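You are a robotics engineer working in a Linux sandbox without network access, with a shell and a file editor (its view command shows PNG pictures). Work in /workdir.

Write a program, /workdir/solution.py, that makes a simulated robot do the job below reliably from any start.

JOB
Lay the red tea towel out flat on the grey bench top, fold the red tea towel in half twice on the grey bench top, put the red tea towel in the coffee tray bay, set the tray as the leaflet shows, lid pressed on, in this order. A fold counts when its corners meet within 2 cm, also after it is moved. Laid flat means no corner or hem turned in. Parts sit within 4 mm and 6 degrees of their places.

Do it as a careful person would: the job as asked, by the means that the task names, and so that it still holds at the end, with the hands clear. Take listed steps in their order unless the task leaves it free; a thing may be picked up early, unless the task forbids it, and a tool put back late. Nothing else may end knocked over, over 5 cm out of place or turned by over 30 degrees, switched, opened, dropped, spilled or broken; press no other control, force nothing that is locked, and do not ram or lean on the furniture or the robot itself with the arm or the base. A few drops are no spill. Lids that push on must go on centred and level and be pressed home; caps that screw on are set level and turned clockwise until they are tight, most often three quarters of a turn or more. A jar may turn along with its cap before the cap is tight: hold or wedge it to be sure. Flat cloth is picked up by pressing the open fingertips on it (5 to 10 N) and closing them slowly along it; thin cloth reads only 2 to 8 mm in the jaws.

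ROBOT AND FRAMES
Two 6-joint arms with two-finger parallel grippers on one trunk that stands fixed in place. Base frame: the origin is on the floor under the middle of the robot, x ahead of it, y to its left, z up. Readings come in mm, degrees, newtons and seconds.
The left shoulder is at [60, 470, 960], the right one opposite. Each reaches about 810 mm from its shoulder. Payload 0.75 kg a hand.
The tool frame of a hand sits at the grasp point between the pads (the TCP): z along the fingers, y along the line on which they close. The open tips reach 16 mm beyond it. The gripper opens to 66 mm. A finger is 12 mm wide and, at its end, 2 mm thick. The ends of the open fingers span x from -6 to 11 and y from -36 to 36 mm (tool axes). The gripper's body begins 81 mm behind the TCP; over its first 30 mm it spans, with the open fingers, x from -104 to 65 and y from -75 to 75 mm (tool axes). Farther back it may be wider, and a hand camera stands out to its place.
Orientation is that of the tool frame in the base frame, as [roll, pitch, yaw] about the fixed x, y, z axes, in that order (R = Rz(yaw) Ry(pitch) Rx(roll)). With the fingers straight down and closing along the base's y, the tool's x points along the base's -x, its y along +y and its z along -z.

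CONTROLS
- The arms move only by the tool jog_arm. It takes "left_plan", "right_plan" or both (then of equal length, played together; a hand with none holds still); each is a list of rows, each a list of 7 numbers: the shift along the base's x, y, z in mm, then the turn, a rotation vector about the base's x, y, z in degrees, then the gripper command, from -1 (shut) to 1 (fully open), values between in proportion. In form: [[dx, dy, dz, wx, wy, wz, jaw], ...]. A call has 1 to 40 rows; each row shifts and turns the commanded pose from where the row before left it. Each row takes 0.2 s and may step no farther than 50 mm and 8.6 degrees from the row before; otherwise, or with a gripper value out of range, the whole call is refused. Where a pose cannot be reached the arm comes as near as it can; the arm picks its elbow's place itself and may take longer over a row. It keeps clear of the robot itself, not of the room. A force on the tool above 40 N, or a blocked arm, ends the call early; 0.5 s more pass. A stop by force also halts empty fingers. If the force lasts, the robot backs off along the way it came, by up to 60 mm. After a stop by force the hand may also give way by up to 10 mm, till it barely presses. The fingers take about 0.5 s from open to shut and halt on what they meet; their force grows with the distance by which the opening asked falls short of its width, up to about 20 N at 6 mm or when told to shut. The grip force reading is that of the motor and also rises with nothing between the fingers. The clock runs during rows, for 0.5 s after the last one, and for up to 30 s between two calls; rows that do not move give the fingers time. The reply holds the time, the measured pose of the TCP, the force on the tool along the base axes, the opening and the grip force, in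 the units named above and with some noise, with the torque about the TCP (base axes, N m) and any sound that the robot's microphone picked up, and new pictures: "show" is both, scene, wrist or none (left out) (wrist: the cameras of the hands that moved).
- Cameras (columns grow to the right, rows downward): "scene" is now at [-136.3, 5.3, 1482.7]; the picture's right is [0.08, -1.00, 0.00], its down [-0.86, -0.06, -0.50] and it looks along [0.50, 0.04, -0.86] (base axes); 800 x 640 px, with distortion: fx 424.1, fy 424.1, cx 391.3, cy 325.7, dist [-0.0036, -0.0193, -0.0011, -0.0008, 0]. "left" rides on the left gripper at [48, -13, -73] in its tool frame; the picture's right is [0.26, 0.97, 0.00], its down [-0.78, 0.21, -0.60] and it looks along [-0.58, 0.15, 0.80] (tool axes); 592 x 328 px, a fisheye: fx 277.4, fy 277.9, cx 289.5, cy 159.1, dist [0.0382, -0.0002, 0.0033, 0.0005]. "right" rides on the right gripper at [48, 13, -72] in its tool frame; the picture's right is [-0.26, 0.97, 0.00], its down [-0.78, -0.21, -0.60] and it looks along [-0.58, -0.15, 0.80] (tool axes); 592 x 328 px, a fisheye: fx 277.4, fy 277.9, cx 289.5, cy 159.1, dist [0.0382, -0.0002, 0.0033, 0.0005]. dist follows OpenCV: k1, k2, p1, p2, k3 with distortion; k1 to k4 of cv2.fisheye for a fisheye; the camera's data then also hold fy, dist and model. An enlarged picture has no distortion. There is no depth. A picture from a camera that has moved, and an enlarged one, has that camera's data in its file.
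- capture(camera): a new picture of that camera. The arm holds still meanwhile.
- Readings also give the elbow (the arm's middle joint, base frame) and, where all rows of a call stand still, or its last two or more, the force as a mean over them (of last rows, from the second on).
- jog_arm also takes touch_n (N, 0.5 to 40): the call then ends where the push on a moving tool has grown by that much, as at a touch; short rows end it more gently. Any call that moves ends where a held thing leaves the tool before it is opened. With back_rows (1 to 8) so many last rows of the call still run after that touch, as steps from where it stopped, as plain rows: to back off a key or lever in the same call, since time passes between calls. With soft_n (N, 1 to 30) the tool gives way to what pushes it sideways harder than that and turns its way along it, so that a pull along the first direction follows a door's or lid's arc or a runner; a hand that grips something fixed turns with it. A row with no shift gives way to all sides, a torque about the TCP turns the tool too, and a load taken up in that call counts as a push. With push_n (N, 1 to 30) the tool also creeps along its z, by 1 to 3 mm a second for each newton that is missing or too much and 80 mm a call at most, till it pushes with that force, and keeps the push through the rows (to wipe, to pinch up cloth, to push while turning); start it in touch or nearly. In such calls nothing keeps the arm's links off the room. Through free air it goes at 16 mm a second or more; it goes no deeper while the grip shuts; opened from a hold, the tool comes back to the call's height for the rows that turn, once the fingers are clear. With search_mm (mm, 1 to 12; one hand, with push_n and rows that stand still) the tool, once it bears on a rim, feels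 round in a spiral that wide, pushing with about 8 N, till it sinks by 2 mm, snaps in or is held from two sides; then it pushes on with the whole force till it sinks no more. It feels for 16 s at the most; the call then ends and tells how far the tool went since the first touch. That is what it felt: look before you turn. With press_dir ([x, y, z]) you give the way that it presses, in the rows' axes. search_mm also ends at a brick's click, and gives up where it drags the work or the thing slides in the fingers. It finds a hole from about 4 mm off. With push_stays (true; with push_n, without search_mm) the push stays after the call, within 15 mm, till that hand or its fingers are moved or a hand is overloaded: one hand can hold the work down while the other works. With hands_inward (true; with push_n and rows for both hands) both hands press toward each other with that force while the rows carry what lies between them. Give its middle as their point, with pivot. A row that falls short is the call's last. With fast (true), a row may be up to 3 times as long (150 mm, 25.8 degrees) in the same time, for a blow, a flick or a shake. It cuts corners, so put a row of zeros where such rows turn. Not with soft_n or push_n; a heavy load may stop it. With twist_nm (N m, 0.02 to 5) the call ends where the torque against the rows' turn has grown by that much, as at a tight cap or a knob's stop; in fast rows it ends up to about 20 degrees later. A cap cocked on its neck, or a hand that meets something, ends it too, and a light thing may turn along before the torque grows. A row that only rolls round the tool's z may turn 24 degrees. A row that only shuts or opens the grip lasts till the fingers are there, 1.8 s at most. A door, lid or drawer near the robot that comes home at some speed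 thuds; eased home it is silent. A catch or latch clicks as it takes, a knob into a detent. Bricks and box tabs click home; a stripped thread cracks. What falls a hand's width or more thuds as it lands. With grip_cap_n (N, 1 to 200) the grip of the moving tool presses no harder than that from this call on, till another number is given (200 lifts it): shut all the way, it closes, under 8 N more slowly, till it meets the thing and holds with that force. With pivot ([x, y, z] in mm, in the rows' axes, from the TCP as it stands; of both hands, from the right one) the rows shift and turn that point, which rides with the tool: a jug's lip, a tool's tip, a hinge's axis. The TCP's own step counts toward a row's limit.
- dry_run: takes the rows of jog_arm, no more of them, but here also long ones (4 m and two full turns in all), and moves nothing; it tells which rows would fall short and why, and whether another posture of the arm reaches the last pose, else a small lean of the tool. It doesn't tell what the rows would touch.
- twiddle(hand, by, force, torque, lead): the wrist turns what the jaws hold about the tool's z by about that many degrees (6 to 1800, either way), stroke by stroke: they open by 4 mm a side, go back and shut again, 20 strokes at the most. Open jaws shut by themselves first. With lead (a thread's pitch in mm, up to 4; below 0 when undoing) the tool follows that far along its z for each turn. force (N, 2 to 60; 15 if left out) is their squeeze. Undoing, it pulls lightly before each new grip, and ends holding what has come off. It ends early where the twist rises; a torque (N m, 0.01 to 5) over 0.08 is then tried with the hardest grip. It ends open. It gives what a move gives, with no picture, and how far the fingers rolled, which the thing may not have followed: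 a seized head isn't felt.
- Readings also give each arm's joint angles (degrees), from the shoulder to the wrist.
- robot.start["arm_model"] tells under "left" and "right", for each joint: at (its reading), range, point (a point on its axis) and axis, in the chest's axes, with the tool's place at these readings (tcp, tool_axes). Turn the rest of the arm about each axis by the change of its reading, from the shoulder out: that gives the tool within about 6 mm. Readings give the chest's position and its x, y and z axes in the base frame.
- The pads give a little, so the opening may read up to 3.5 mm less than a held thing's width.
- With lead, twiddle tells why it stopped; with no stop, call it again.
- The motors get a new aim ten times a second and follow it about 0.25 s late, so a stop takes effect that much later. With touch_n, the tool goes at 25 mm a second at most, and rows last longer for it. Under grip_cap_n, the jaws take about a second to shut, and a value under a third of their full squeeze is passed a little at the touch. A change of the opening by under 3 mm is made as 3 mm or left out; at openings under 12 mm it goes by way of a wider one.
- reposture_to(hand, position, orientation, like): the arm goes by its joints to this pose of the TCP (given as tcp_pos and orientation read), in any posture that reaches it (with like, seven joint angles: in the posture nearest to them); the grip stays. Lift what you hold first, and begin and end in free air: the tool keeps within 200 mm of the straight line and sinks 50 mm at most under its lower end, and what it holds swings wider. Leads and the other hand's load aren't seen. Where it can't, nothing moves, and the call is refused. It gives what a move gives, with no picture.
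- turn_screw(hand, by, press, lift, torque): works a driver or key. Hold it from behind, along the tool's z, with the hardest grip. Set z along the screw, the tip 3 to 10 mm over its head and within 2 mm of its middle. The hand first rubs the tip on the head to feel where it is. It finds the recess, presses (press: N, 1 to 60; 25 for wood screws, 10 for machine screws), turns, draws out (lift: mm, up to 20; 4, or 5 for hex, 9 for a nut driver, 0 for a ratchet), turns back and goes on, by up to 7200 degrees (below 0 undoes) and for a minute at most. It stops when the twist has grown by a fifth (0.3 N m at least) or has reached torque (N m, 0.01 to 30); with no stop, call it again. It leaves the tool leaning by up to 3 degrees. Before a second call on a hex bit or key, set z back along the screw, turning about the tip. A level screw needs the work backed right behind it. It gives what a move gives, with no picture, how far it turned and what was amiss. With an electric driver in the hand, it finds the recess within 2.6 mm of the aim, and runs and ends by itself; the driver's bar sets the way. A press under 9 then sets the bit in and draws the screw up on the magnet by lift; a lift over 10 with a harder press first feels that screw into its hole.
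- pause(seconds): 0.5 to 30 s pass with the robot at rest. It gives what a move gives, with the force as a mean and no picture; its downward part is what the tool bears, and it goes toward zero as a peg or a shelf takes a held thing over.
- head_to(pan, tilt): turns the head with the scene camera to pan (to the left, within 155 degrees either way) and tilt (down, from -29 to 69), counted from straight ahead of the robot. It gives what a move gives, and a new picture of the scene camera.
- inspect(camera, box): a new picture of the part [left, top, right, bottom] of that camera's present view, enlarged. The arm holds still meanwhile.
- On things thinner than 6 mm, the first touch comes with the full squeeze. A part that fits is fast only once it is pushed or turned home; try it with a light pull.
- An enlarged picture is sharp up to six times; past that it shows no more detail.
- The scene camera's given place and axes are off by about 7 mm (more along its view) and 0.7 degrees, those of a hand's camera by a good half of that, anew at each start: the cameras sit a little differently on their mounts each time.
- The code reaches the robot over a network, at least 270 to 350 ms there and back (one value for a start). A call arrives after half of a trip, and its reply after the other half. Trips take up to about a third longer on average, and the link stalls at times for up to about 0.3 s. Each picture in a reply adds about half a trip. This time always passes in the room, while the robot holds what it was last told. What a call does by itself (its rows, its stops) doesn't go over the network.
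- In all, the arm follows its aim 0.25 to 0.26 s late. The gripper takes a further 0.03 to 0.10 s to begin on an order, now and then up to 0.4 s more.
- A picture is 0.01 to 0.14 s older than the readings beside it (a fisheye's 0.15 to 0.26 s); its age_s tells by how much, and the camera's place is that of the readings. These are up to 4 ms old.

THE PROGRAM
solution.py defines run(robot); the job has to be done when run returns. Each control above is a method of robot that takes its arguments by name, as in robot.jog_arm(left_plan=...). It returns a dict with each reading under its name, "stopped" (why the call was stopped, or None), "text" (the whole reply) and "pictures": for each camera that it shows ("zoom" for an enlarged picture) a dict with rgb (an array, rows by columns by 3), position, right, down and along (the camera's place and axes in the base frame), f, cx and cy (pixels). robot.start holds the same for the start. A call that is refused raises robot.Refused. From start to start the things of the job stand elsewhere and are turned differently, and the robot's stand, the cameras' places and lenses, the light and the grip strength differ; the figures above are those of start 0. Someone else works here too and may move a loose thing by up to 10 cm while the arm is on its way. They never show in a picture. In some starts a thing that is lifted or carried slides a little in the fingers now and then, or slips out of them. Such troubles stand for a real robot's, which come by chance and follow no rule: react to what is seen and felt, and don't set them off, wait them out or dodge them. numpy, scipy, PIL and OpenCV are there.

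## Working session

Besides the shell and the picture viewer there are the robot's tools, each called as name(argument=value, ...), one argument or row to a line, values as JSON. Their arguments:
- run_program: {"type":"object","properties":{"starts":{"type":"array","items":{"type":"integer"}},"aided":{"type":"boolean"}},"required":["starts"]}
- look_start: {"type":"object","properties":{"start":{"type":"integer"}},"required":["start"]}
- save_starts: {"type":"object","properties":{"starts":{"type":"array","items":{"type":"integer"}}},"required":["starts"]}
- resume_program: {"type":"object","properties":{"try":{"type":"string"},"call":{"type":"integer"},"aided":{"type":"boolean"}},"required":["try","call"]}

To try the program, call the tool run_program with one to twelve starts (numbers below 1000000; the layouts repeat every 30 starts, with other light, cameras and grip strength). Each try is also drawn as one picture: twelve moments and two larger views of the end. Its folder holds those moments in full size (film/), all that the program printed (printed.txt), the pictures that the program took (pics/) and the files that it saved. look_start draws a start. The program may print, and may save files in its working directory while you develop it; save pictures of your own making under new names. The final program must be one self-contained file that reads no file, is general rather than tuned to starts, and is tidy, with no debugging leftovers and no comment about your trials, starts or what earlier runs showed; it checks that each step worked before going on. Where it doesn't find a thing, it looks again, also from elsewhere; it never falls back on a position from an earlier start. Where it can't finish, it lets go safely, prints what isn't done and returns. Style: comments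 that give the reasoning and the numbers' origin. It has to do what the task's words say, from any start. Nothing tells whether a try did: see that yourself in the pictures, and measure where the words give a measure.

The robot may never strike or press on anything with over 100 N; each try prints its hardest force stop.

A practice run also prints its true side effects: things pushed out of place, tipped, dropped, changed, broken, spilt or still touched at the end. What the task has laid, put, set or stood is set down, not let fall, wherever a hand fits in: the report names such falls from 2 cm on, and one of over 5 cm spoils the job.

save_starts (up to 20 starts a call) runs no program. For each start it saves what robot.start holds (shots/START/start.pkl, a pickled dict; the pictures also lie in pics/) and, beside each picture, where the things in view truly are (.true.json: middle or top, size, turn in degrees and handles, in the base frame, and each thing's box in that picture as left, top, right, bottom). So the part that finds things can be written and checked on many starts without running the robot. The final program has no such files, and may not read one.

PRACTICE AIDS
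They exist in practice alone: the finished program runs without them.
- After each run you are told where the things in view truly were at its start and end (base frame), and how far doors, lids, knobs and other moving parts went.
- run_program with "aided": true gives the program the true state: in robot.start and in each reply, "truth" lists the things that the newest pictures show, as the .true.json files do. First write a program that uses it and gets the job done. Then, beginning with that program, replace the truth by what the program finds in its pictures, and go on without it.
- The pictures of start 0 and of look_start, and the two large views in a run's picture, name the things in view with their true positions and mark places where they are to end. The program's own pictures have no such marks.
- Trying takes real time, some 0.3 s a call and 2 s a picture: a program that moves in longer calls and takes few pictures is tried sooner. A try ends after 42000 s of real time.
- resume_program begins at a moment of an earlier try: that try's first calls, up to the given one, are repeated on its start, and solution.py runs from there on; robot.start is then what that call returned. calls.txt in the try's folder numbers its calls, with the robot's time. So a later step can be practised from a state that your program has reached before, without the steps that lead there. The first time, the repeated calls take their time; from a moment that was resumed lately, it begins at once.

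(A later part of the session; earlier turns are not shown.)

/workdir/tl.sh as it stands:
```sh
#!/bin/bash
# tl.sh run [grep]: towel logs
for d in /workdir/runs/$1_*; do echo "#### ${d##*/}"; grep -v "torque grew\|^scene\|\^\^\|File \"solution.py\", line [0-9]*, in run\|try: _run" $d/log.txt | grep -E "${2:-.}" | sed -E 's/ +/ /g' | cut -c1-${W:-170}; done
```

run_program(
  starts=[17,18,19,20,21,22,23,24,25,26,27,28],
  aided=true,
)

```text
start 17: the program ran to its end; ended at 1504 s after 820 calls; force stops 0; side effects: ct towel is still touched; picture: runs/168_start17/film.png
truly, at the start (base frame, mm): red tea towel middle [438.0, 380.0, 763.0], its own corners [[461.0, 438.0, 743.0], [525.0, 335.0, 761.0], [442.0, 342.0, 772.0], [387.0, 479.0, 741.0]], 23% lying open; grey bench top top [625.0, 60.0, 740.0], turned -90.0 degrees; coffee tray bay top [445.0, 33.0, 745.0], turned -90.0 degrees; espresso cup middle [315.0, -298.0, 777.0], turned -90.0 degrees; espresso cup middle [399.0, -298.0, 777.0], turned -90.0 degrees; espresso cup middle [311.0, -426.0, 775.0], turned -83.0 degrees; espresso cup middle [399.0, -382.0, 777.0], turned -90.0 degrees; sugar pot middle [483.0, -298.0, 779.0], turned -90.0 degrees; milk flask middle [619.0, -324.0, 782.0], turned -11.0 degrees; sugar pot lid middle [589.0, -404.0, 762.0], turned -79.0 degrees; coffee tray middle [445.0, -50.0, 755.0], turned -90.0 degrees; crockery board middle [435.0, -340.0, 744.0], turned -90.0 degrees
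truly, at the end (base frame, mm): red tea towel middle [356.0, 25.0, 923.0], its own corners [[358.0, -155.0, 1078.0], [355.0, 185.0, 1088.0], [337.0, 224.0, 797.0], [355.0, -147.0, 788.0]], 18% lying open; grey bench top top [625.0, 60.0, 740.0], turned -90.0 degrees; coffee tray bay top [441.0, 558.0, 745.0], turned -90.0 degrees; espresso cup middle [315.0, -298.0, 777.0], turned -90.0 degrees; espresso cup middle [399.0, -298.0, 777.0], turned -90.0 degrees; espresso cup middle [311.0, -426.0, 775.0], turned -83.0 degrees; espresso cup middle [399.0, -382.0, 777.0], turned -90.0 degrees; sugar pot middle [483.0, -298.0, 779.0], turned -90.0 degrees; milk flask middle [619.0, -324.0, 782.0], turned -11.0 degrees; sugar pot lid middle [589.0, -404.0, 762.0], turned -79.0 degrees; crockery board middle [435.0, -340.0, 744.0], turned -90.0 degrees
Starting the towel again: the towel left the fingers
Starting the towel again: a corner could not be scooped up
Starting the towel again: a corner could not be scooped up

start 18: the program ran to its end; ended at 1504 s after 924 calls; force stops 0; side effects: ct towel is still touched; picture: runs/168_start18/film.png
truly, at the start (base frame, mm): red tea towel middle [395.0, 253.0, 760.0], its own corners [[438.0, 349.0, 759.0], [505.0, 202.0, 766.0], [366.0, 200.0, 802.0], [330.0, 336.0, 741.0]], 30% lying open; grey bench top top [625.0, 10.0, 740.0], turned -90.0 degrees; coffee tray bay top [445.0, -17.0, 745.0], turned -90.0 degrees; espresso cup middle [305.0, -371.0, 777.0], turned -178.0 degrees; espresso cup middle [399.0, -343.0, 777.0], turned -91.0 degrees; espresso cup middle [590.0, -422.0, 777.0], turned 148.0 degrees; espresso cup middle [397.0, -427.0, 777.0], turned -91.0 degrees; sugar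 pot middle [496.0, -336.0, 779.0], turned -180.0 degrees; milk flask middle [565.0, -347.0, 786.0], turned -91.0 degrees; sugar pot lid middle [481.0, -429.0, 762.0], turned -91.0 degrees; coffee tray middle [445.0, -100.0, 755.0], turned -90.0 degrees; crockery board middle [434.0, -386.0, 744.0], turned -91.0 degrees
truly, at the end (base frame, mm): red tea towel middle [488.0, -20.0, 747.0], its own corners [[347.0, 181.0, 748.0], [417.0, -163.0, 795.0], [605.0, -201.0, 772.0], [637.0, 166.0, 741.0]], 87% lying open; grey bench top top [625.0, 10.0, 740.0], turned -90.0 degrees; espresso cup middle [305.0, -371.0, 777.0], turned -178.0 degrees; espresso cup middle [399.0, -343.0, 777.0], turned -91.0 degrees; espresso cup middle [590.0, -422.0, 777.0], turned 148.0 degrees; espresso cup middle [397.0, -427.0, 777.0], turned -91.0 degrees; sugar pot middle [496.0, -336.0, 779.0], turned -180.0 degrees; milk flask middle [565.0, -347.0, 786.0], turned -91.0 degrees; sugar pot lid middle [481.0, -429.0, 762.0], turned -91.0 degrees; crockery board middle [434.0, -386.0, 744.0], turned -91.0 degrees; leaflet middle [755.0, -180.0, 873.0], turned -90.0 degrees
Starting the towel again: two opposite corners could not be caught
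Starting the towel again: the hanging towel is not in sight
Starting the towel again: the hanging towel is not in sight
Starting the towel again: two opposite corners could not be caught
Starting the towel again: a corner could not be scooped up
Starting the towel again: the near hem does not lie free

start 19: the program ran to its end; ended at 1503 s after 779 calls; force stops 1, the hardest at 40 N; side effects: ct towel is still touched; picture: runs/168_start19/film.png
truly, at the start (base frame, mm): red tea towel middle [464.0, 206.0, 764.0], its own corners [[469.0, 278.0, 741.0], [572.0, 200.0, 756.0], [502.0, 86.0, 741.0], [401.0, 262.0, 742.0]], 28% lying open; grey bench top top [675.0, -40.0, 740.0], turned -90.0 degrees; coffee tray bay top [495.0, -67.0, 745.0], turned -90.0 degrees; espresso cup middle [365.0, -398.0, 777.0], turned -90.0 degrees; espresso cup middle [449.0, -398.0, 777.0], turned -90.0 degrees; espresso cup middle [365.0, -482.0, 777.0], turned -90.0 degrees; espresso cup middle [449.0, -482.0, 777.0], turned -90.0 degrees; sugar pot middle [548.0, -405.0, 779.0], turned 46.0 degrees; milk flask middle [642.0, -423.0, 786.0], turned 55.0 degrees; sugar pot lid middle [640.0, -507.0, 762.0], turned -71.0 degrees; coffee tray middle [495.0, -150.0, 755.0], turned -90.0 degrees; crockery board middle [485.0, -440.0, 744.0], turned -90.0 degrees
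truly, at the end (base frame, mm): red tea towel middle [364.0, 7.0, 1253.0], its own corners [[377.0, 65.0, 1292.0], [370.0, -29.0, 1026.0], [350.0, 3.0, 1086.0], [352.0, 34.0, 1459.0]], 14% lying open; grey bench top top [675.0, -40.0, 740.0], turned -90.0 degrees; coffee tray bay top [488.0, 488.0, 745.0], turned -91.0 degrees; espresso cup middle [365.0, -398.0, 777.0], turned -90.0 degrees; espresso cup middle [449.0, -398.0, 777.0], turned -90.0 degrees; espresso cup middle [365.0, -482.0, 777.0], turned -90.0 degrees; espresso cup middle [449.0, -482.0, 777.0], turned -90.0 degrees; sugar pot middle [548.0, -405.0, 779.0], turned 46.0 degrees; milk flask middle [642.0, -423.0, 786.0], turned 55.0 degrees; sugar pot lid middle [640.0, -507.0, 762.0], turned -71.0 degrees
truly, parts that move: brown carton back bottom flap turns from 90 (shut) to 0 (open) degrees: 0 at the start, 0 to 0 on the way, 0 at the end; brown carton front bottom flap turns from 90 (shut) to 0 (open) degrees: 0 at the start, 0 to 0 on the way, 0 at the end; brown carton left bottom flap turns from 90 (shut) to 0 (open) degrees: 0 at the start, 0 to 0 on the way, 0 at the end; brown carton right bottom flap turns from 90 (shut) to 0 (open) degrees: -0 at the start, -0 to -0 on the way, -0 at the end
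Starting the towel again: the corners do not meet
Starting the towel again: the towel left the fingers
Starting the towel again: the first fold is askew

start 20: the program ran to its end; ended at 1502 s after 762 calls; force stops 0; side effects: ct towel is still touched; picture: runs/168_start20/film.png
truly, at the start (base frame, mm): red tea towel middle [497.0, 391.0, 761.0], its own corners [[488.0, 453.0, 741.0], [603.0, 355.0, 771.0], [508.0, 350.0, 763.0], [431.0, 467.0, 741.0]], 28% lying open; grey bench top top [675.0, 60.0, 740.0], turned -90.0 degrees; coffee tray bay top [495.0, 33.0, 745.0], turned -90.0 degrees; espresso cup middle [375.0, -308.0, 777.0], turned -87.0 degrees; espresso cup middle [459.0, -304.0, 777.0], turned -87.0 degrees; espresso cup middle [379.0, -392.0, 777.0], turned -87.0 degrees; espresso cup middle [626.0, -428.0, 774.0], turned 18.0 degrees; sugar pot middle [543.0, -300.0, 779.0], turned -87.0 degrees; milk flask middle [624.0, -296.0, 786.0], turned -87.0 degrees; sugar pot lid middle [538.0, -426.0, 760.0], turned 88.0 degrees; coffee tray middle [495.0, -50.0, 755.0], turned -90.0 degrees; crockery board middle [497.0, -344.0, 744.0], turned -87.0 degrees
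truly, at the end (base frame, mm): red tea towel middle [477.0, 17.0, 746.0], its own corners [[633.0, -166.0, 741.0], [595.0, 215.0, 753.0], [311.0, 185.0, 741.0], [389.0, -173.0, 810.0]], 92% lying open; grey bench top top [675.0, 60.0, 740.0], turned -90.0 degrees; coffee tray bay top [493.0, 579.0, 745.0], turned -93.0 degrees; espresso cup middle [375.0, -308.0, 777.0], turned -87.0 degrees; espresso cup middle [459.0, -304.0, 777.0], turned -87.0 degrees; espresso cup middle [379.0, -392.0, 777.0], turned -87.0 degrees; espresso cup middle [626.0, -428.0, 774.0], turned 18.0 degrees; sugar pot middle [543.0, -300.0, 779.0], turned -87.0 degrees; milk flask middle [624.0, -296.0, 786.0], turned -87.0 degrees; sugar pot lid middle [538.0, -426.0, 760.0], turned 88.0 degrees; crockery board middle [497.0, -344.0, 744.0], turned -87.0 degrees; leaflet middle [805.0, -130.0, 873.0], turned -90.0 degrees
truly, parts that move: brown carton left bottom flap turns from 90 (shut) to 0 (open) degrees: 0 at the start, 0 to 0 on the way, 0 at the end; brown carton front bottom flap turns from 90 (shut) to 0 (open) degrees: 0 at the start, 0 to 0 on the way, 0 at the end; brown carton back bottom flap turns from 90 (shut) to 0 (open) degrees: 0 at the start, 0 to 0 on the way, 0 at the end; brown carton right bottom flap turns from 90 (shut) to 0 (open) degrees: -0 at the start, -0 to -0 on the way, -0 at the end
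Starting the towel again: the fold came apart on the way

start 21: the program ran to its end; ended at 1502 s after 748 calls; force stops 0; side effects: ct towel is still touched; picture: runs/168_start21/film.png
truly, at the start (base frame, mm): red tea towel middle [423.0, 412.0, 760.0], its own corners [[483.0, 474.0, 746.0], [518.0, 366.0, 763.0], [398.0, 283.0, 741.0], [390.0, 517.0, 742.0]], 27% lying open; grey bench top top [575.0, 110.0, 740.0], turned -90.0 degrees; coffee tray bay top [395.0, 83.0, 745.0], turned -90.0 degrees; espresso cup middle [265.0, -248.0, 777.0], turned -90.0 degrees; espresso cup middle [349.0, -248.0, 777.0], turned -90.0 degrees; espresso cup middle [265.0, -332.0, 777.0], turned -90.0 degrees; espresso cup middle [406.0, -343.0, 777.0], turned 67.0 degrees; sugar pot middle [433.0, -248.0, 779.0], turned -90.0 degrees; milk flask middle [573.0, -272.0, 782.0], turned 178.0 degrees; sugar pot lid middle [492.0, -343.0, 762.0], turned -119.0 degrees; coffee tray middle [395.0, 0.0, 755.0], turned -90.0 degrees; crockery board middle [385.0, -290.0, 744.0], turned -90.0 degrees; leaflet middle [709.0, -98.0, 873.0], turned -91.0 degrees
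truly, at the end (base frame, mm): red tea towel middle [488.0, 85.0, 750.0], its own corners [[383.0, 187.0, 784.0], [540.0, -141.0, 791.0], [344.0, -14.0, 741.0], [543.0, 318.0, 742.0]], 51% lying open; grey bench top top [575.0, 110.0, 740.0], turned -90.0 degrees; coffee tray bay top [395.0, 636.0, 745.0], turned -94.0 degrees; espresso cup middle [265.0, -248.0, 777.0], turned -90.0 degrees; espresso cup middle [349.0, -248.0, 777.0], turned -90.0 degrees; espresso cup middle [265.0, -332.0, 777.0], turned -90.0 degrees; espresso cup middle [406.0, -343.0, 777.0], turned 67.0 degrees; sugar pot middle [433.0, -248.0, 779.0], turned -90.0 degrees; milk flask middle [573.0, -272.0, 782.0], turned 178.0 degrees; sugar pot lid middle [492.0, -343.0, 762.0], turned -119.0 degrees; leaflet middle [709.0, -98.0, 873.0], turned -91.0 degrees; crockery board middle [385.0, -290.0, 744.0], turned -90.0 degrees; coffee tray middle [390.0, 552.0, 755.0], turned -94.0 degrees
Starting the towel again: the corners do not meet
Starting the towel again: a corner could not be scooped up

start 22: the program ran to its end; ended at 1218 s after 594 calls; force stops 0; side effects: none; picture: runs/168_start22/film.png
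truly, at the start (base frame, mm): red tea towel middle [472.0, 441.0, 764.0], its own corners [[480.0, 488.0, 741.0], [540.0, 373.0, 750.0], [431.0, 395.0, 817.0], [456.0, 562.0, 741.0]], 26% lying open; grey bench top top [625.0, 110.0, 740.0], turned -90.0 degrees; coffee tray bay top [445.0, 83.0, 745.0], turned -90.0 degrees; espresso cup middle [332.0, -251.0, 777.0], turned -86.0 degrees; espresso cup middle [416.0, -246.0, 777.0], turned -86.0 degrees; espresso cup middle [345.0, -379.0, 775.0], turned -104.0 degrees; espresso cup middle [421.0, -330.0, 777.0], turned -86.0 degrees; sugar pot middle [500.0, -240.0, 779.0], turned -86.0 degrees; milk flask middle [607.0, -265.0, 786.0], turned 61.0 degrees; sugar pot lid middle [590.0, -363.0, 760.0], turned 55.0 degrees; crockery board middle [454.0, -285.0, 744.0], turned -86.0 degrees; coffee tray middle [445.0, 0.0, 755.0], turned -90.0 degrees
truly, at the end (base frame, mm): red tea towel middle [428.0, 102.0, 750.0], its own corners [[521.0, 35.0, 747.0], [515.0, 28.0, 753.0], [531.0, 37.0, 749.0], [521.0, 37.0, 749.0]], 27% lying open; grey bench top top [625.0, 110.0, 740.0], turned -90.0 degrees; coffee tray bay top [433.0, 101.0, 745.0], turned -88.0 degrees; espresso cup middle [440.0, -115.0, 775.0], turned -88.0 degrees; espresso cup middle [438.0, -39.0, 775.0], turned -69.0 degrees; espresso cup middle [362.0, -118.0, 775.0], turned -67.0 degrees; espresso cup middle [360.0, -40.0, 775.0], turned -52.0 degrees; sugar pot middle [513.0, -35.0, 777.0], turned -69.0 degrees; milk flask middle [517.0, -113.0, 784.0], turned 79.0 degrees; sugar pot lid middle [513.0, -35.0, 816.0], turned 88.0 degrees

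start 23: the program ran to its end; ended at 1500 s after 752 calls; force stops 0; side effects: ct cup2 is still touched; picture: runs/168_start23/film.png
truly, at the start (base frame, mm): red tea towel middle [402.0, 314.0, 762.0], its own corners [[451.0, 376.0, 741.0], [490.0, 273.0, 763.0], [409.0, 289.0, 778.0], [356.0, 415.0, 741.0]], 22% lying open; grey bench top top [625.0, 10.0, 740.0], turned -90.0 degrees; coffee tray bay top [445.0, -17.0, 745.0], turned -90.0 degrees; espresso cup middle [315.0, -348.0, 777.0], turned -90.0 degrees; espresso cup middle [399.0, -348.0, 777.0], turned -90.0 degrees; espresso cup middle [315.0, -432.0, 777.0], turned -90.0 degrees; espresso cup middle [399.0, -432.0, 777.0], turned -90.0 degrees; sugar pot middle [470.0, -338.0, 779.0], turned -109.0 degrees; milk flask middle [565.0, -348.0, 786.0], turned -90.0 degrees; sugar pot lid middle [578.0, -430.0, 762.0], turned 41.0 degrees; coffee tray middle [445.0, -100.0, 755.0], turned -90.0 degrees; crockery board middle [435.0, -390.0, 744.0], turned -90.0 degrees; leaflet middle [762.0, -191.0, 873.0], turned -88.0 degrees
truly, at the end (base frame, mm): red tea towel middle [417.0, 6.0, 750.0], its own corners [[517.0, -55.0, 747.0], [516.0, -47.0, 752.0], [521.0, -48.0, 749.0], [516.0, -54.0, 749.0]], 26% lying open; grey bench top top [625.0, 10.0, 740.0], turned -90.0 degrees; coffee tray bay top [429.0, 1.0, 745.0], turned -86.0 degrees; espresso cup middle [447.0, -215.0, 775.0], turned -101.0 degrees; espresso cup middle [439.0, -139.0, 775.0], turned -68.0 degrees; espresso cup middle [371.0, -222.0, 879.0], turned -99.0 degrees; espresso cup middle [364.0, -144.0, 775.0], turned -49.0 degrees; sugar pot middle [516.0, -133.0, 777.0], turned -89.0 degrees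; milk flask middle [523.0, -210.0, 784.0], turned -73.0 degrees; sugar pot lid middle [516.0, -133.0, 816.0], turned 74.0 degrees; coffee tray middle [435.0, -82.0, 755.0], turned -86.0 degrees; crockery board middle [435.0, -390.0, 744.0], turned -90.0 degrees; leaflet middle [762.0, -191.0, 873.0], turned -88.0 degrees

start 24: the program ran to its end; ended at 1502 s after 827 calls; force stops 0; side effects: ct towel is still touched; picture: runs/168_start24/film.png
truly, at the start (base frame, mm): red tea towel middle [351.0, 340.0, 760.0], its own corners [[351.0, 416.0, 741.0], [458.0, 342.0, 771.0], [360.0, 194.0, 741.0], [285.0, 406.0, 742.0]], 29% lying open; grey bench top top [575.0, 60.0, 740.0], turned -90.0 degrees; coffee tray bay top [395.0, 33.0, 745.0], turned -90.0 degrees; espresso cup middle [273.0, -290.0, 777.0], turned -89.0 degrees; espresso cup middle [358.0, -332.0, 777.0], turned 0.0 degrees; espresso cup middle [274.0, -374.0, 777.0], turned -89.0 degrees; espresso cup middle [355.0, -418.0, 775.0], turned -156.0 degrees; sugar pot middle [441.0, -288.0, 779.0], turned -89.0 degrees; milk flask middle [516.0, -338.0, 786.0], turned -51.0 degrees; sugar pot lid middle [442.0, -372.0, 762.0], turned -89.0 degrees; coffee tray middle [395.0, -50.0, 755.0], turned -90.0 degrees; crockery board middle [394.0, -330.0, 744.0], turned -89.0 degrees; leaflet middle [705.0, -130.0, 873.0], turned -90.0 degrees
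truly, at the end (base frame, mm): red tea towel middle [395.0, 36.0, 1119.0], its own corners [[393.0, -25.0, 1269.0], [390.0, 83.0, 909.0], [428.0, 13.0, 921.0], [374.0, 30.0, 1207.0]], 8% lying open; grey bench top top [575.0, 60.0, 740.0], turned -90.0 degrees; coffee tray bay top [401.0, 586.0, 745.0], turned -91.0 degrees; espresso cup middle [273.0, -290.0, 777.0], turned -89.0 degrees; espresso cup middle [358.0, -332.0, 777.0], turned 0.0 degrees; espresso cup middle [274.0, -374.0, 777.0], turned -89.0 degrees; espresso cup middle [355.0, -418.0, 775.0], turned -156.0 degrees; sugar pot middle [441.0, -288.0, 779.0], turned -89.0 degrees; milk flask middle [516.0, -338.0, 786.0], turned -51.0 degrees; sugar pot lid middle [442.0, -372.0, 762.0], turned -89.0 degrees
Starting the towel again: the corners do not meet
Starting the towel again: the towel left the fingers
Starting the towel again: the near hem does not lie free

start 25: the program ran to its end; ended at 1168 s after 623 calls; force stops 0; side effects: none; picture: runs/168_start25/film.png
truly, at the start (base frame, mm): red tea towel middle [525.0, 385.0, 763.0], its own corners [[554.0, 440.0, 753.0], [624.0, 331.0, 764.0], [534.0, 353.0, 789.0], [464.0, 463.0, 741.0]], 26% lying open; grey bench top top [675.0, 60.0, 740.0], turned -90.0 degrees; coffee tray bay top [495.0, 33.0, 745.0], turned -90.0 degrees; espresso cup middle [365.0, -298.0, 777.0], turned -90.0 degrees; espresso cup middle [449.0, -337.0, 777.0], turned -70.0 degrees; espresso cup middle [394.0, -430.0, 774.0], turned 12.0 degrees; espresso cup middle [632.0, -386.0, 777.0], turned 153.0 degrees; sugar pot middle [533.0, -298.0, 779.0], turned -90.0 degrees; milk flask middle [670.0, -305.0, 782.0], turned -6.0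 degrees; sugar pot lid middle [533.0, -382.0, 762.0], turned -90.0 degrees; coffee tray middle [495.0, -50.0, 755.0], turned -90.0 degrees; crockery board middle [485.0, -340.0, 744.0], turned -90.0 degrees
truly, at the end (base frame, mm): red tea towel middle [493.0, 35.0, 749.0], its own corners [[584.0, -37.0, 747.0], [572.0, -43.0, 752.0], [584.0, -43.0, 749.0], [586.0, -38.0, 749.0]], 26% lying open; grey bench top top [675.0, 60.0, 740.0], turned -90.0 degrees; coffee tray bay top [507.0, 35.0, 745.0], turned -93.0 degrees; espresso cup middle [499.0, -183.0, 775.0], turned -84.0 degrees; espresso cup middle [502.0, -105.0, 775.0], turned -48.0 degrees; espresso cup middle [422.0, -179.0, 775.0], turned 49.0 degrees; espresso cup middle [425.0, -101.0, 775.0], turned -169.0 degrees; sugar pot middle [577.0, -108.0, 777.0], turned -75.0 degrees; milk flask middle [575.0, -185.0, 784.0], turned -4.0 degrees; sugar pot lid middle [577.0, -108.0, 817.0], turned -64.0 degrees
truly, parts that move: brown carton left bottom flap turns from 90 (shut) to 0 (open) degrees: 0 at the start, 0 to 0 on the way, 0 at the end; brown carton front bottom flap turns from 90 (shut) to 0 (open) degrees: 0 at the start, 0 to 0 on the way, 0 at the end; brown carton back bottom flap turns from 90 (shut) to 0 (open) degrees: 0 at the start, 0 to 0 on the way, 0 at the end; brown carton right bottom flap turns from 90 (shut) to 0 (open) degrees: -0 at the start, -0 to -0 on the way, -0 at the end

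start 26: the program ran to its end; ended at 1501 s after 774 calls; force stops 0; side effects: ct towel is still touched; picture: runs/168_start26/film.png
truly, at the start (base frame, mm): red tea towel middle [454.0, 261.0, 761.0], its own corners [[445.0, 329.0, 741.0], [549.0, 266.0, 748.0], [446.0, 202.0, 794.0], [331.0, 311.0, 741.0]], 27% lying open; grey bench top top [625.0, -40.0, 740.0], turned -90.0 degrees; coffee tray bay top [445.0, -67.0, 745.0], turned -90.0 degrees; espresso cup middle [315.0, -398.0, 777.0], turned -90.0 degrees; espresso cup middle [395.0, -411.0, 777.0], turned 120.0 degrees; espresso cup middle [322.0, -505.0, 777.0], turned -94.0 degrees; espresso cup middle [404.0, -502.0, 777.0], turned 109.0 degrees; sugar pot middle [483.0, -398.0, 779.0], turned -90.0 degrees; milk flask middle [619.0, -444.0, 782.0], turned -147.0 degrees; sugar pot lid middle [495.0, -480.0, 762.0], turned -91.0 degrees; coffee tray middle [445.0, -150.0, 755.0], turned -90.0 degrees; crockery board middle [435.0, -440.0, 744.0], turned -90.0 degrees
truly, at the end (base frame, mm): red tea towel middle [486.0, -29.0, 747.0], its own corners [[377.0, -231.0, 805.0], [342.0, 149.0, 741.0], [629.0, 163.0, 754.0], [632.0, -207.0, 741.0]], 87% lying open; grey bench top top [625.0, -40.0, 740.0], turned -90.0 degrees; coffee tray bay top [452.0, 463.0, 745.0], turned -87.0 degrees; espresso cup middle [315.0, -398.0, 777.0], turned -90.0 degrees; espresso cup middle [395.0, -411.0, 777.0], turned 120.0 degrees; espresso cup middle [322.0, -505.0, 777.0], turned -94.0 degrees; espresso cup middle [404.0, -502.0, 777.0], turned 109.0 degrees; sugar pot middle [483.0, -398.0, 779.0], turned -90.0 degrees; milk flask middle [619.0, -444.0, 782.0], turned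 -147.0 degrees; sugar pot lid middle [495.0, -480.0, 762.0], turned -91.0 degrees; crockery board middle [435.0, -440.0, 744.0], turned -90.0 degrees; coffee tray middle [457.0, 380.0, 755.0], turned -87.0 degrees; leaflet middle [755.0, -230.0, 873.0], turned -90.0 degrees
Starting the towel again: the first fold is askew
Starting the towel again: two opposite corners could not be caught

start 27: the program ran to its end; ended at 1501 s after 749 calls; force stops 0; side effects: ct towel is still touched; picture: runs/168_start27/film.png
truly, at the start (base frame, mm): red tea towel middle [461.0, 323.0, 764.0], its own corners [[463.0, 369.0, 741.0], [558.0, 223.0, 741.0], [488.0, 284.0, 767.0], [409.0, 405.0, 741.0]], 23% lying open; grey bench top top [625.0, 60.0, 740.0], turned -90.0 degrees; coffee tray bay top [445.0, 33.0, 745.0], turned -90.0 degrees; espresso cup middle [315.0, -295.0, 777.0], turned -90.0 degrees; espresso cup middle [399.0, -294.0, 777.0], turned -90.0 degrees; espresso cup middle [315.0, -379.0, 777.0], turned -90.0 degrees; espresso cup middle [398.0, -405.0, 777.0], turned 94.0 degrees; sugar pot middle [483.0, -294.0, 779.0], turned -90.0 degrees; milk flask middle [614.0, -339.0, 783.0], turned 3.0 degrees; sugar pot lid middle [504.0, -375.0, 762.0], turned 52.0 degrees; coffee tray middle [445.0, -50.0, 755.0], turned -90.0 degrees; crockery board middle [435.0, -336.0, 744.0], turned -90.0 degrees
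truly, at the end (base frame, mm): red tea towel middle [471.0, 13.0, 747.0], its own corners [[399.0, -157.0, 827.0], [332.0, 201.0, 746.0], [619.0, 207.0, 746.0], [592.0, -176.0, 760.0]], 87% lying open; grey bench top top [625.0, 60.0, 740.0], turned -90.0 degrees; espresso cup middle [315.0, -295.0, 777.0], turned -90.0 degrees; espresso cup middle [399.0, -294.0, 777.0], turned -90.0 degrees; espresso cup middle [315.0, -379.0, 777.0], turned -90.0 degrees; espresso cup middle [398.0, -405.0, 777.0], turned 94.0 degrees; sugar pot middle [483.0, -294.0, 779.0], turned -90.0 degrees; milk flask middle [614.0, -339.0, 783.0], turned 3.0 degrees; sugar pot lid middle [504.0, -375.0, 762.0], turned 52.0 degrees; crockery board middle [435.0, -336.0, 744.0], turned -90.0 degrees; leaflet middle [762.0, -144.0, 873.0], turned -91.0 degrees; coffee tray middle [462.0, 501.0, 755.0], turned -87.0 degrees
Starting the towel again: the first fold is askew
Starting the towel again: no tip of the triangle lies free

start 28: the program ran to its end; ended at 1501 s after 756 calls; force stops 0; side effects: ct towel is still touched; picture: runs/168_start28/film.png
truly, at the start (base frame, mm): red tea towel middle [343.0, 387.0, 764.0], its own corners [[367.0, 442.0, 755.0], [430.0, 369.0, 765.0], [353.0, 371.0, 776.0], [287.0, 465.0, 741.0]], 21% lying open; grey bench top top [575.0, 60.0, 740.0], turned -90.0 degrees; coffee tray bay top [395.0, 33.0, 745.0], turned -90.0 degrees; espresso cup middle [269.0, -290.0, 777.0], turned -92.0 degrees; espresso cup middle [353.0, -294.0, 777.0], turned -92.0 degrees; espresso cup middle [256.0, -401.0, 777.0], turned -100.0 degrees; espresso cup middle [348.0, -422.0, 775.0], turned -163.0 degrees; sugar pot middle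 [436.0, -297.0, 779.0], turned -92.0 degrees; milk flask middle [543.0, -320.0, 786.0], turned 133.0 degrees; sugar pot lid middle [448.0, -397.0, 762.0], turned -36.0 degrees; coffee tray middle [395.0, -50.0, 755.0], turned -90.0 degrees; crockery board middle [387.0, -337.0, 744.0], turned -92.0 degrees
truly, at the end (base frame, mm): red tea towel middle [472.0, 8.0, 745.0], its own corners [[323.0, 192.0, 746.0], [393.0, -175.0, 789.0], [606.0, -193.0, 741.0], [602.0, 185.0, 741.0]], 88% lying open; grey bench top top [575.0, 60.0, 740.0], turned -90.0 degrees; coffee tray bay top [389.0, 584.0, 745.0], turned -94.0 degrees; espresso cup middle [269.0, -290.0, 777.0], turned -92.0 degrees; espresso cup middle [353.0, -294.0, 777.0], turned -92.0 degrees; espresso cup middle [256.0, -401.0, 777.0], turned -100.0 degrees; espresso cup middle [348.0, -422.0, 775.0], turned -163.0 degrees; sugar pot middle [436.0, -297.0, 779.0], turned -92.0 degrees; milk flask middle [543.0, -320.0, 786.0], turned 133.0 degrees; sugar pot lid middle [448.0, -397.0, 762.0], turned -36.0 degrees; crockery board middle [387.0, -337.0, 744.0], turned -92.0 degrees; leaflet middle [709.0, -129.0, 873.0], turned -90.0 degrees
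Starting the towel again: the first fold is askew
Starting the towel again: the first fold is askew
```

```bash
cd /workdir; W=125 ./tl.sh 168 "UNDONE|LONG HEM|FOLD|CHECK|STOWED|ALL DONE|CUT|Error|BAYED|LOST"
```

```text
#### 168_start17
122 UNDONE t=210 the towel left the fingers 
251 LONG HEM 434.7
414 UNDONE t=754 a corner could not be scooped up 
506 LONG HEM 931.3
599 UNDONE t=1106 a corner could not be scooped up 
736 LONG HEM 1340.5
CUT
#### 168_start18
173 UNDONE t=253 two opposite corners could not be caught 
232 UNDONE t=328 the hanging towel is not in sight 
263 UNDONE t=371 the hanging towel is not in sight 
389 UNDONE t=525 two opposite corners could not be caught 
558 LONG HEM 773.8
671 UNDONE t=1001 a corner could not be scooped up 
722 LONG HEM 1108.1
735 UNDONE t=1133 the near hem does not lie free 
833 LONG HEM 1321.3
CUT
#### 168_start19
103 LONG HEM 205.4
299 FOLD1 t=574 480,164,2 490,-225,3 480,-234,6 482,159,4 top 16 open 0.51 GAP 6.0 14.0
300 CHECK 12 true 6 (5 2 z2) 6,3 8,3 2,8
301 CHECK 14 true 14 (9 10 z3) 0,8 0,8 10,0
360 FOLD2 t=703 UV (0 0 1) (-12 -4 7) (1 -3 2) (-5 -2 2) top 23 MAX 14
361 CHECK 17 true 14 (13 4 z6) 16,1 4,5
361 UNDONE t=703 the corners do not meet 
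473 LONG HEM 924.0
477 UNDONE t=933 the towel left the fingers 
536 LONG HEM 1038.9
724 FOLD1 t=1395 493,181,1 493,-213,2 509,-204,3 491,175,1 top 18 open 0.50 GAP 6.0 18.0
725 CHECK 5 true 6 (6 2 z0) 0,1 3,2
726 CHECK 19 true 18 (9 16 z1) 2,1 1,17 8,0
726 UNDONE t=1394 the first fold is askew 
CUT
#### 168_start20
152 LONG HEM 305.4
356 FOLD1 t=688 503,209,1 486,-172,1 504,-170,4 512,207,1 top 19 open 0.50 GAP 9.0 18.0
357 CHECK 10 true 9 (2 9 z0) 4,6 7,3
358 CHECK 4 true 18 (3 18 z3) 2,4 1,1
419 FOLD2 t=822 UV (0 0 1) (-15 10 11) (-7 -2 7) (-3 -9 1) top 26 MAX 25
420 CHECK 7 true 25 (15 19 z10) 1,4 4,3
462 BAYED t=932 564,488,7 547,522,14 550,513,14 562,488,9 top 32 open 0.28 GAP 3.0 9.0 39.0 bay [-122. -91.] [101. 91.]
463 CHECK 36 true 39 (23 31 z7) 2,36 4,3
463 UNDONE t=932 the fold came apart on the way 
614 LONG HEM 1197.0
CUT
#### 168_start21
101 LONG HEM 206.8
289 FOLD1 t=576 494,251,4 476,-139,3 489,-135,5 500,252,1 top 17 open 0.51 GAP 7.0 14.0
290 CHECK 1 true 7 (1 6 z3) 1,0 1,0
291 CHECK 16 true 14 (4 13 z2) 4,10 3,14 7,0
351 FOLD2 t=705 UV (-2 5 3) (11 4 5) (-4 -7 6) (0 0 1) top 33 MAX 18
352 CHECK 20 true 18 (15 12 z5) 14,1 13,2 0,13
352 UNDONE t=705 the corners do not meet 
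515 LONG HEM 1034.5
660 UNDONE t=1325 a corner could not be scooped up 
CUT
#### 168_start22
106 LONG HEM 213.2
214 FOLD1 t=422 483,256,5 492,-129,1 480,-134,4 482,251,5 top 18 open 0.50 GAP 5.0 13.0
215 CHECK 3 true 5 (5 1 z0) 2,2 0,0
216 CHECK 16 true 13 (5 12 z3) 2,14 1,10 7,0
275 FOLD2 t=553 UV (0 0 1) (-8 -6 7) (9 -3 2) (-3 1 3) top 34 MAX 18
276 CHECK 9 true 18 (17 7 z6) 0,3 0,9
317 BAYED t=669 530,546,7 523,540,13 540,548,9 529,550,9 top 31 open 0.27 GAP 5.0 10.0 19.0 bay [-109. -68.] [96. 80.]
318 CHECK 8 true 19 (17 10 z6) 0,2 1,8
318 STOWED 668.6
ALL DONE 1209.1
#### 168_start23
166 LONG HEM 312.9
372 FOLD1 t=710 485,175,1 480,-216,1 480,-214,3 484,173,3 top 7 open 0.50 GAP 3.0 3.0
373 CHECK 3 true 3 (2 1 z2) 1,0 3,0
374 CHECK 4 true 3 (2 0 z2) 0,1 3,1
433 FOLD2 t=843 UV (0 0 1) (-1 11 7) (7 6 3) (-2 1 3) top 34 MAX 12
434 CHECK 12 true 12 (9 11 z6) 0,7 9,2 2,7
476 BAYED t=957 526,455,7 526,464,12 531,463,9 524,458,9 top 30 open 0.26 GAP 4.0 6.0 10.0 bay [-114. -66.] [84. 85.]
477 CHECK 15 true 10 (7 9 z5) 8,12 8,2 1,11
477 STOWED 957.0
CUT
#### 168_start24
159 LONG HEM 285.6
357 FOLD1 t=654 465,-157,4 489,223,3 497,223,1 467,-168,3 top 15 open 0.51 GAP 8.0 11.0
358 CHECK 14 true 8 (0 8 z2) 2,13 2,4
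359 CHECK 11 true 11 (11 3 z1) 11,1 2,1
418 FOLD2 t=781 UV (-3 -8 2) (0 9 2) (0 0 1) (-68 -0 19) top 31 MAX 71
419 CHECK 69 true 71 (68 17 z18) 68,3 4,4 36,0
419 UNDONE t=781 the corners do not meet 
513 LONG HEM 965.0
515 UNDONE t=972 the towel left the fingers 
596 LONG HEM 1130.0
609 UNDONE t=1160 the near hem does not lie free 
CUT
#### 168_start25
110 LONG HEM 204.1
222 FOLD1 t=400 473,204,1 479,-183,1 478,-186,2 481,207,2 top 8 open 0.52 GAP 3.0 9.0
223 CHECK 3 true 9 (3 8 z1) 2,0 2,0
224 CHECK 4 true 3 (3 1 z1) 1,2 1,3
283 FOLD2 t=524 UV (0 0 1) (-9 -4 6) (3 -10 4) (0 -6 3) top 27 MAX 14
284 CHECK 5 true 14 (12 10 z5) 0,5 1,1
325 BAYED t=633 560,483,7 550,482,12 561,478,10 561,483,9 top 29 open 0.26 GAP 2.0 5.0 12.0 bay [-119. -80.] [86. 90.]
326 CHECK 6 true 12 (11 5 z5) 0,6 1,1
326 STOWED 633.2
ALL DONE 1160.0
#### 168_start26
100 LONG HEM 210.6
292 FOLD1 t=592 462,165,1 463,-224,1 467,-211,4 468,155,1 top 21 open 0.49 GAP 12.0 14.0
293 CHECK 20 true 12 (10 6 z0) 2,16 12,0 3,6
294 CHECK 16 true 14 (13 4 z3) 13,0 1,6 14,0
294 UNDONE t=592 the first fold is askew 
596 UNDONE t=1130 two opposite corners could not be caught 
717 LONG HEM 1375.6
CUT
#### 168_start27
105 LONG HEM 209.9
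454 FOLD1 t=900 487,211,1 479,-179,1 469,-191,5 493,197,3 top 15 open 0.52 GAP 15.0 16.0
455 CHECK 16 true 15 (14 7 z2) 11,4 13,1 1,8
456 CHECK 17 true 16 (13 9 z4) 0,0 2,7 15,1
456 UNDONE t=899 the first fold is askew 
538 UNDONE t=1051 no tip of the triangle lies free 
606 LONG HEM 1186.6
CUT
#### 168_start28
108 LONG HEM 217.3
215 FOLD1 t=421 474,-188,1 487,201,4 408,204,9 400,-191,5 top 14 open 0.52 GAP 74.0 79.0
216 CHECK 81 true 79 (2 79 z5) 0,81 2,0
217 CHECK 73 true 74 (4 74 z4) 12,71 5,0
217 UNDONE t=421 the first fold is askew 
319 LONG HEM 618.6
501 FOLD1 t=985 471,-182,2 466,198,21 475,217,1 479,-171,5 top 21 open 0.52 GAP 14.0 29.0
502 CHECK 17 true 29 (19 9 z20) 14,0 15,0 2,6
503 CHECK 16 true 14 (11 8 z3) 3,1 2,9 12,0
503 UNDONE t=984 the first fold is askew 
602 LONG HEM 1175.6
CUT
```

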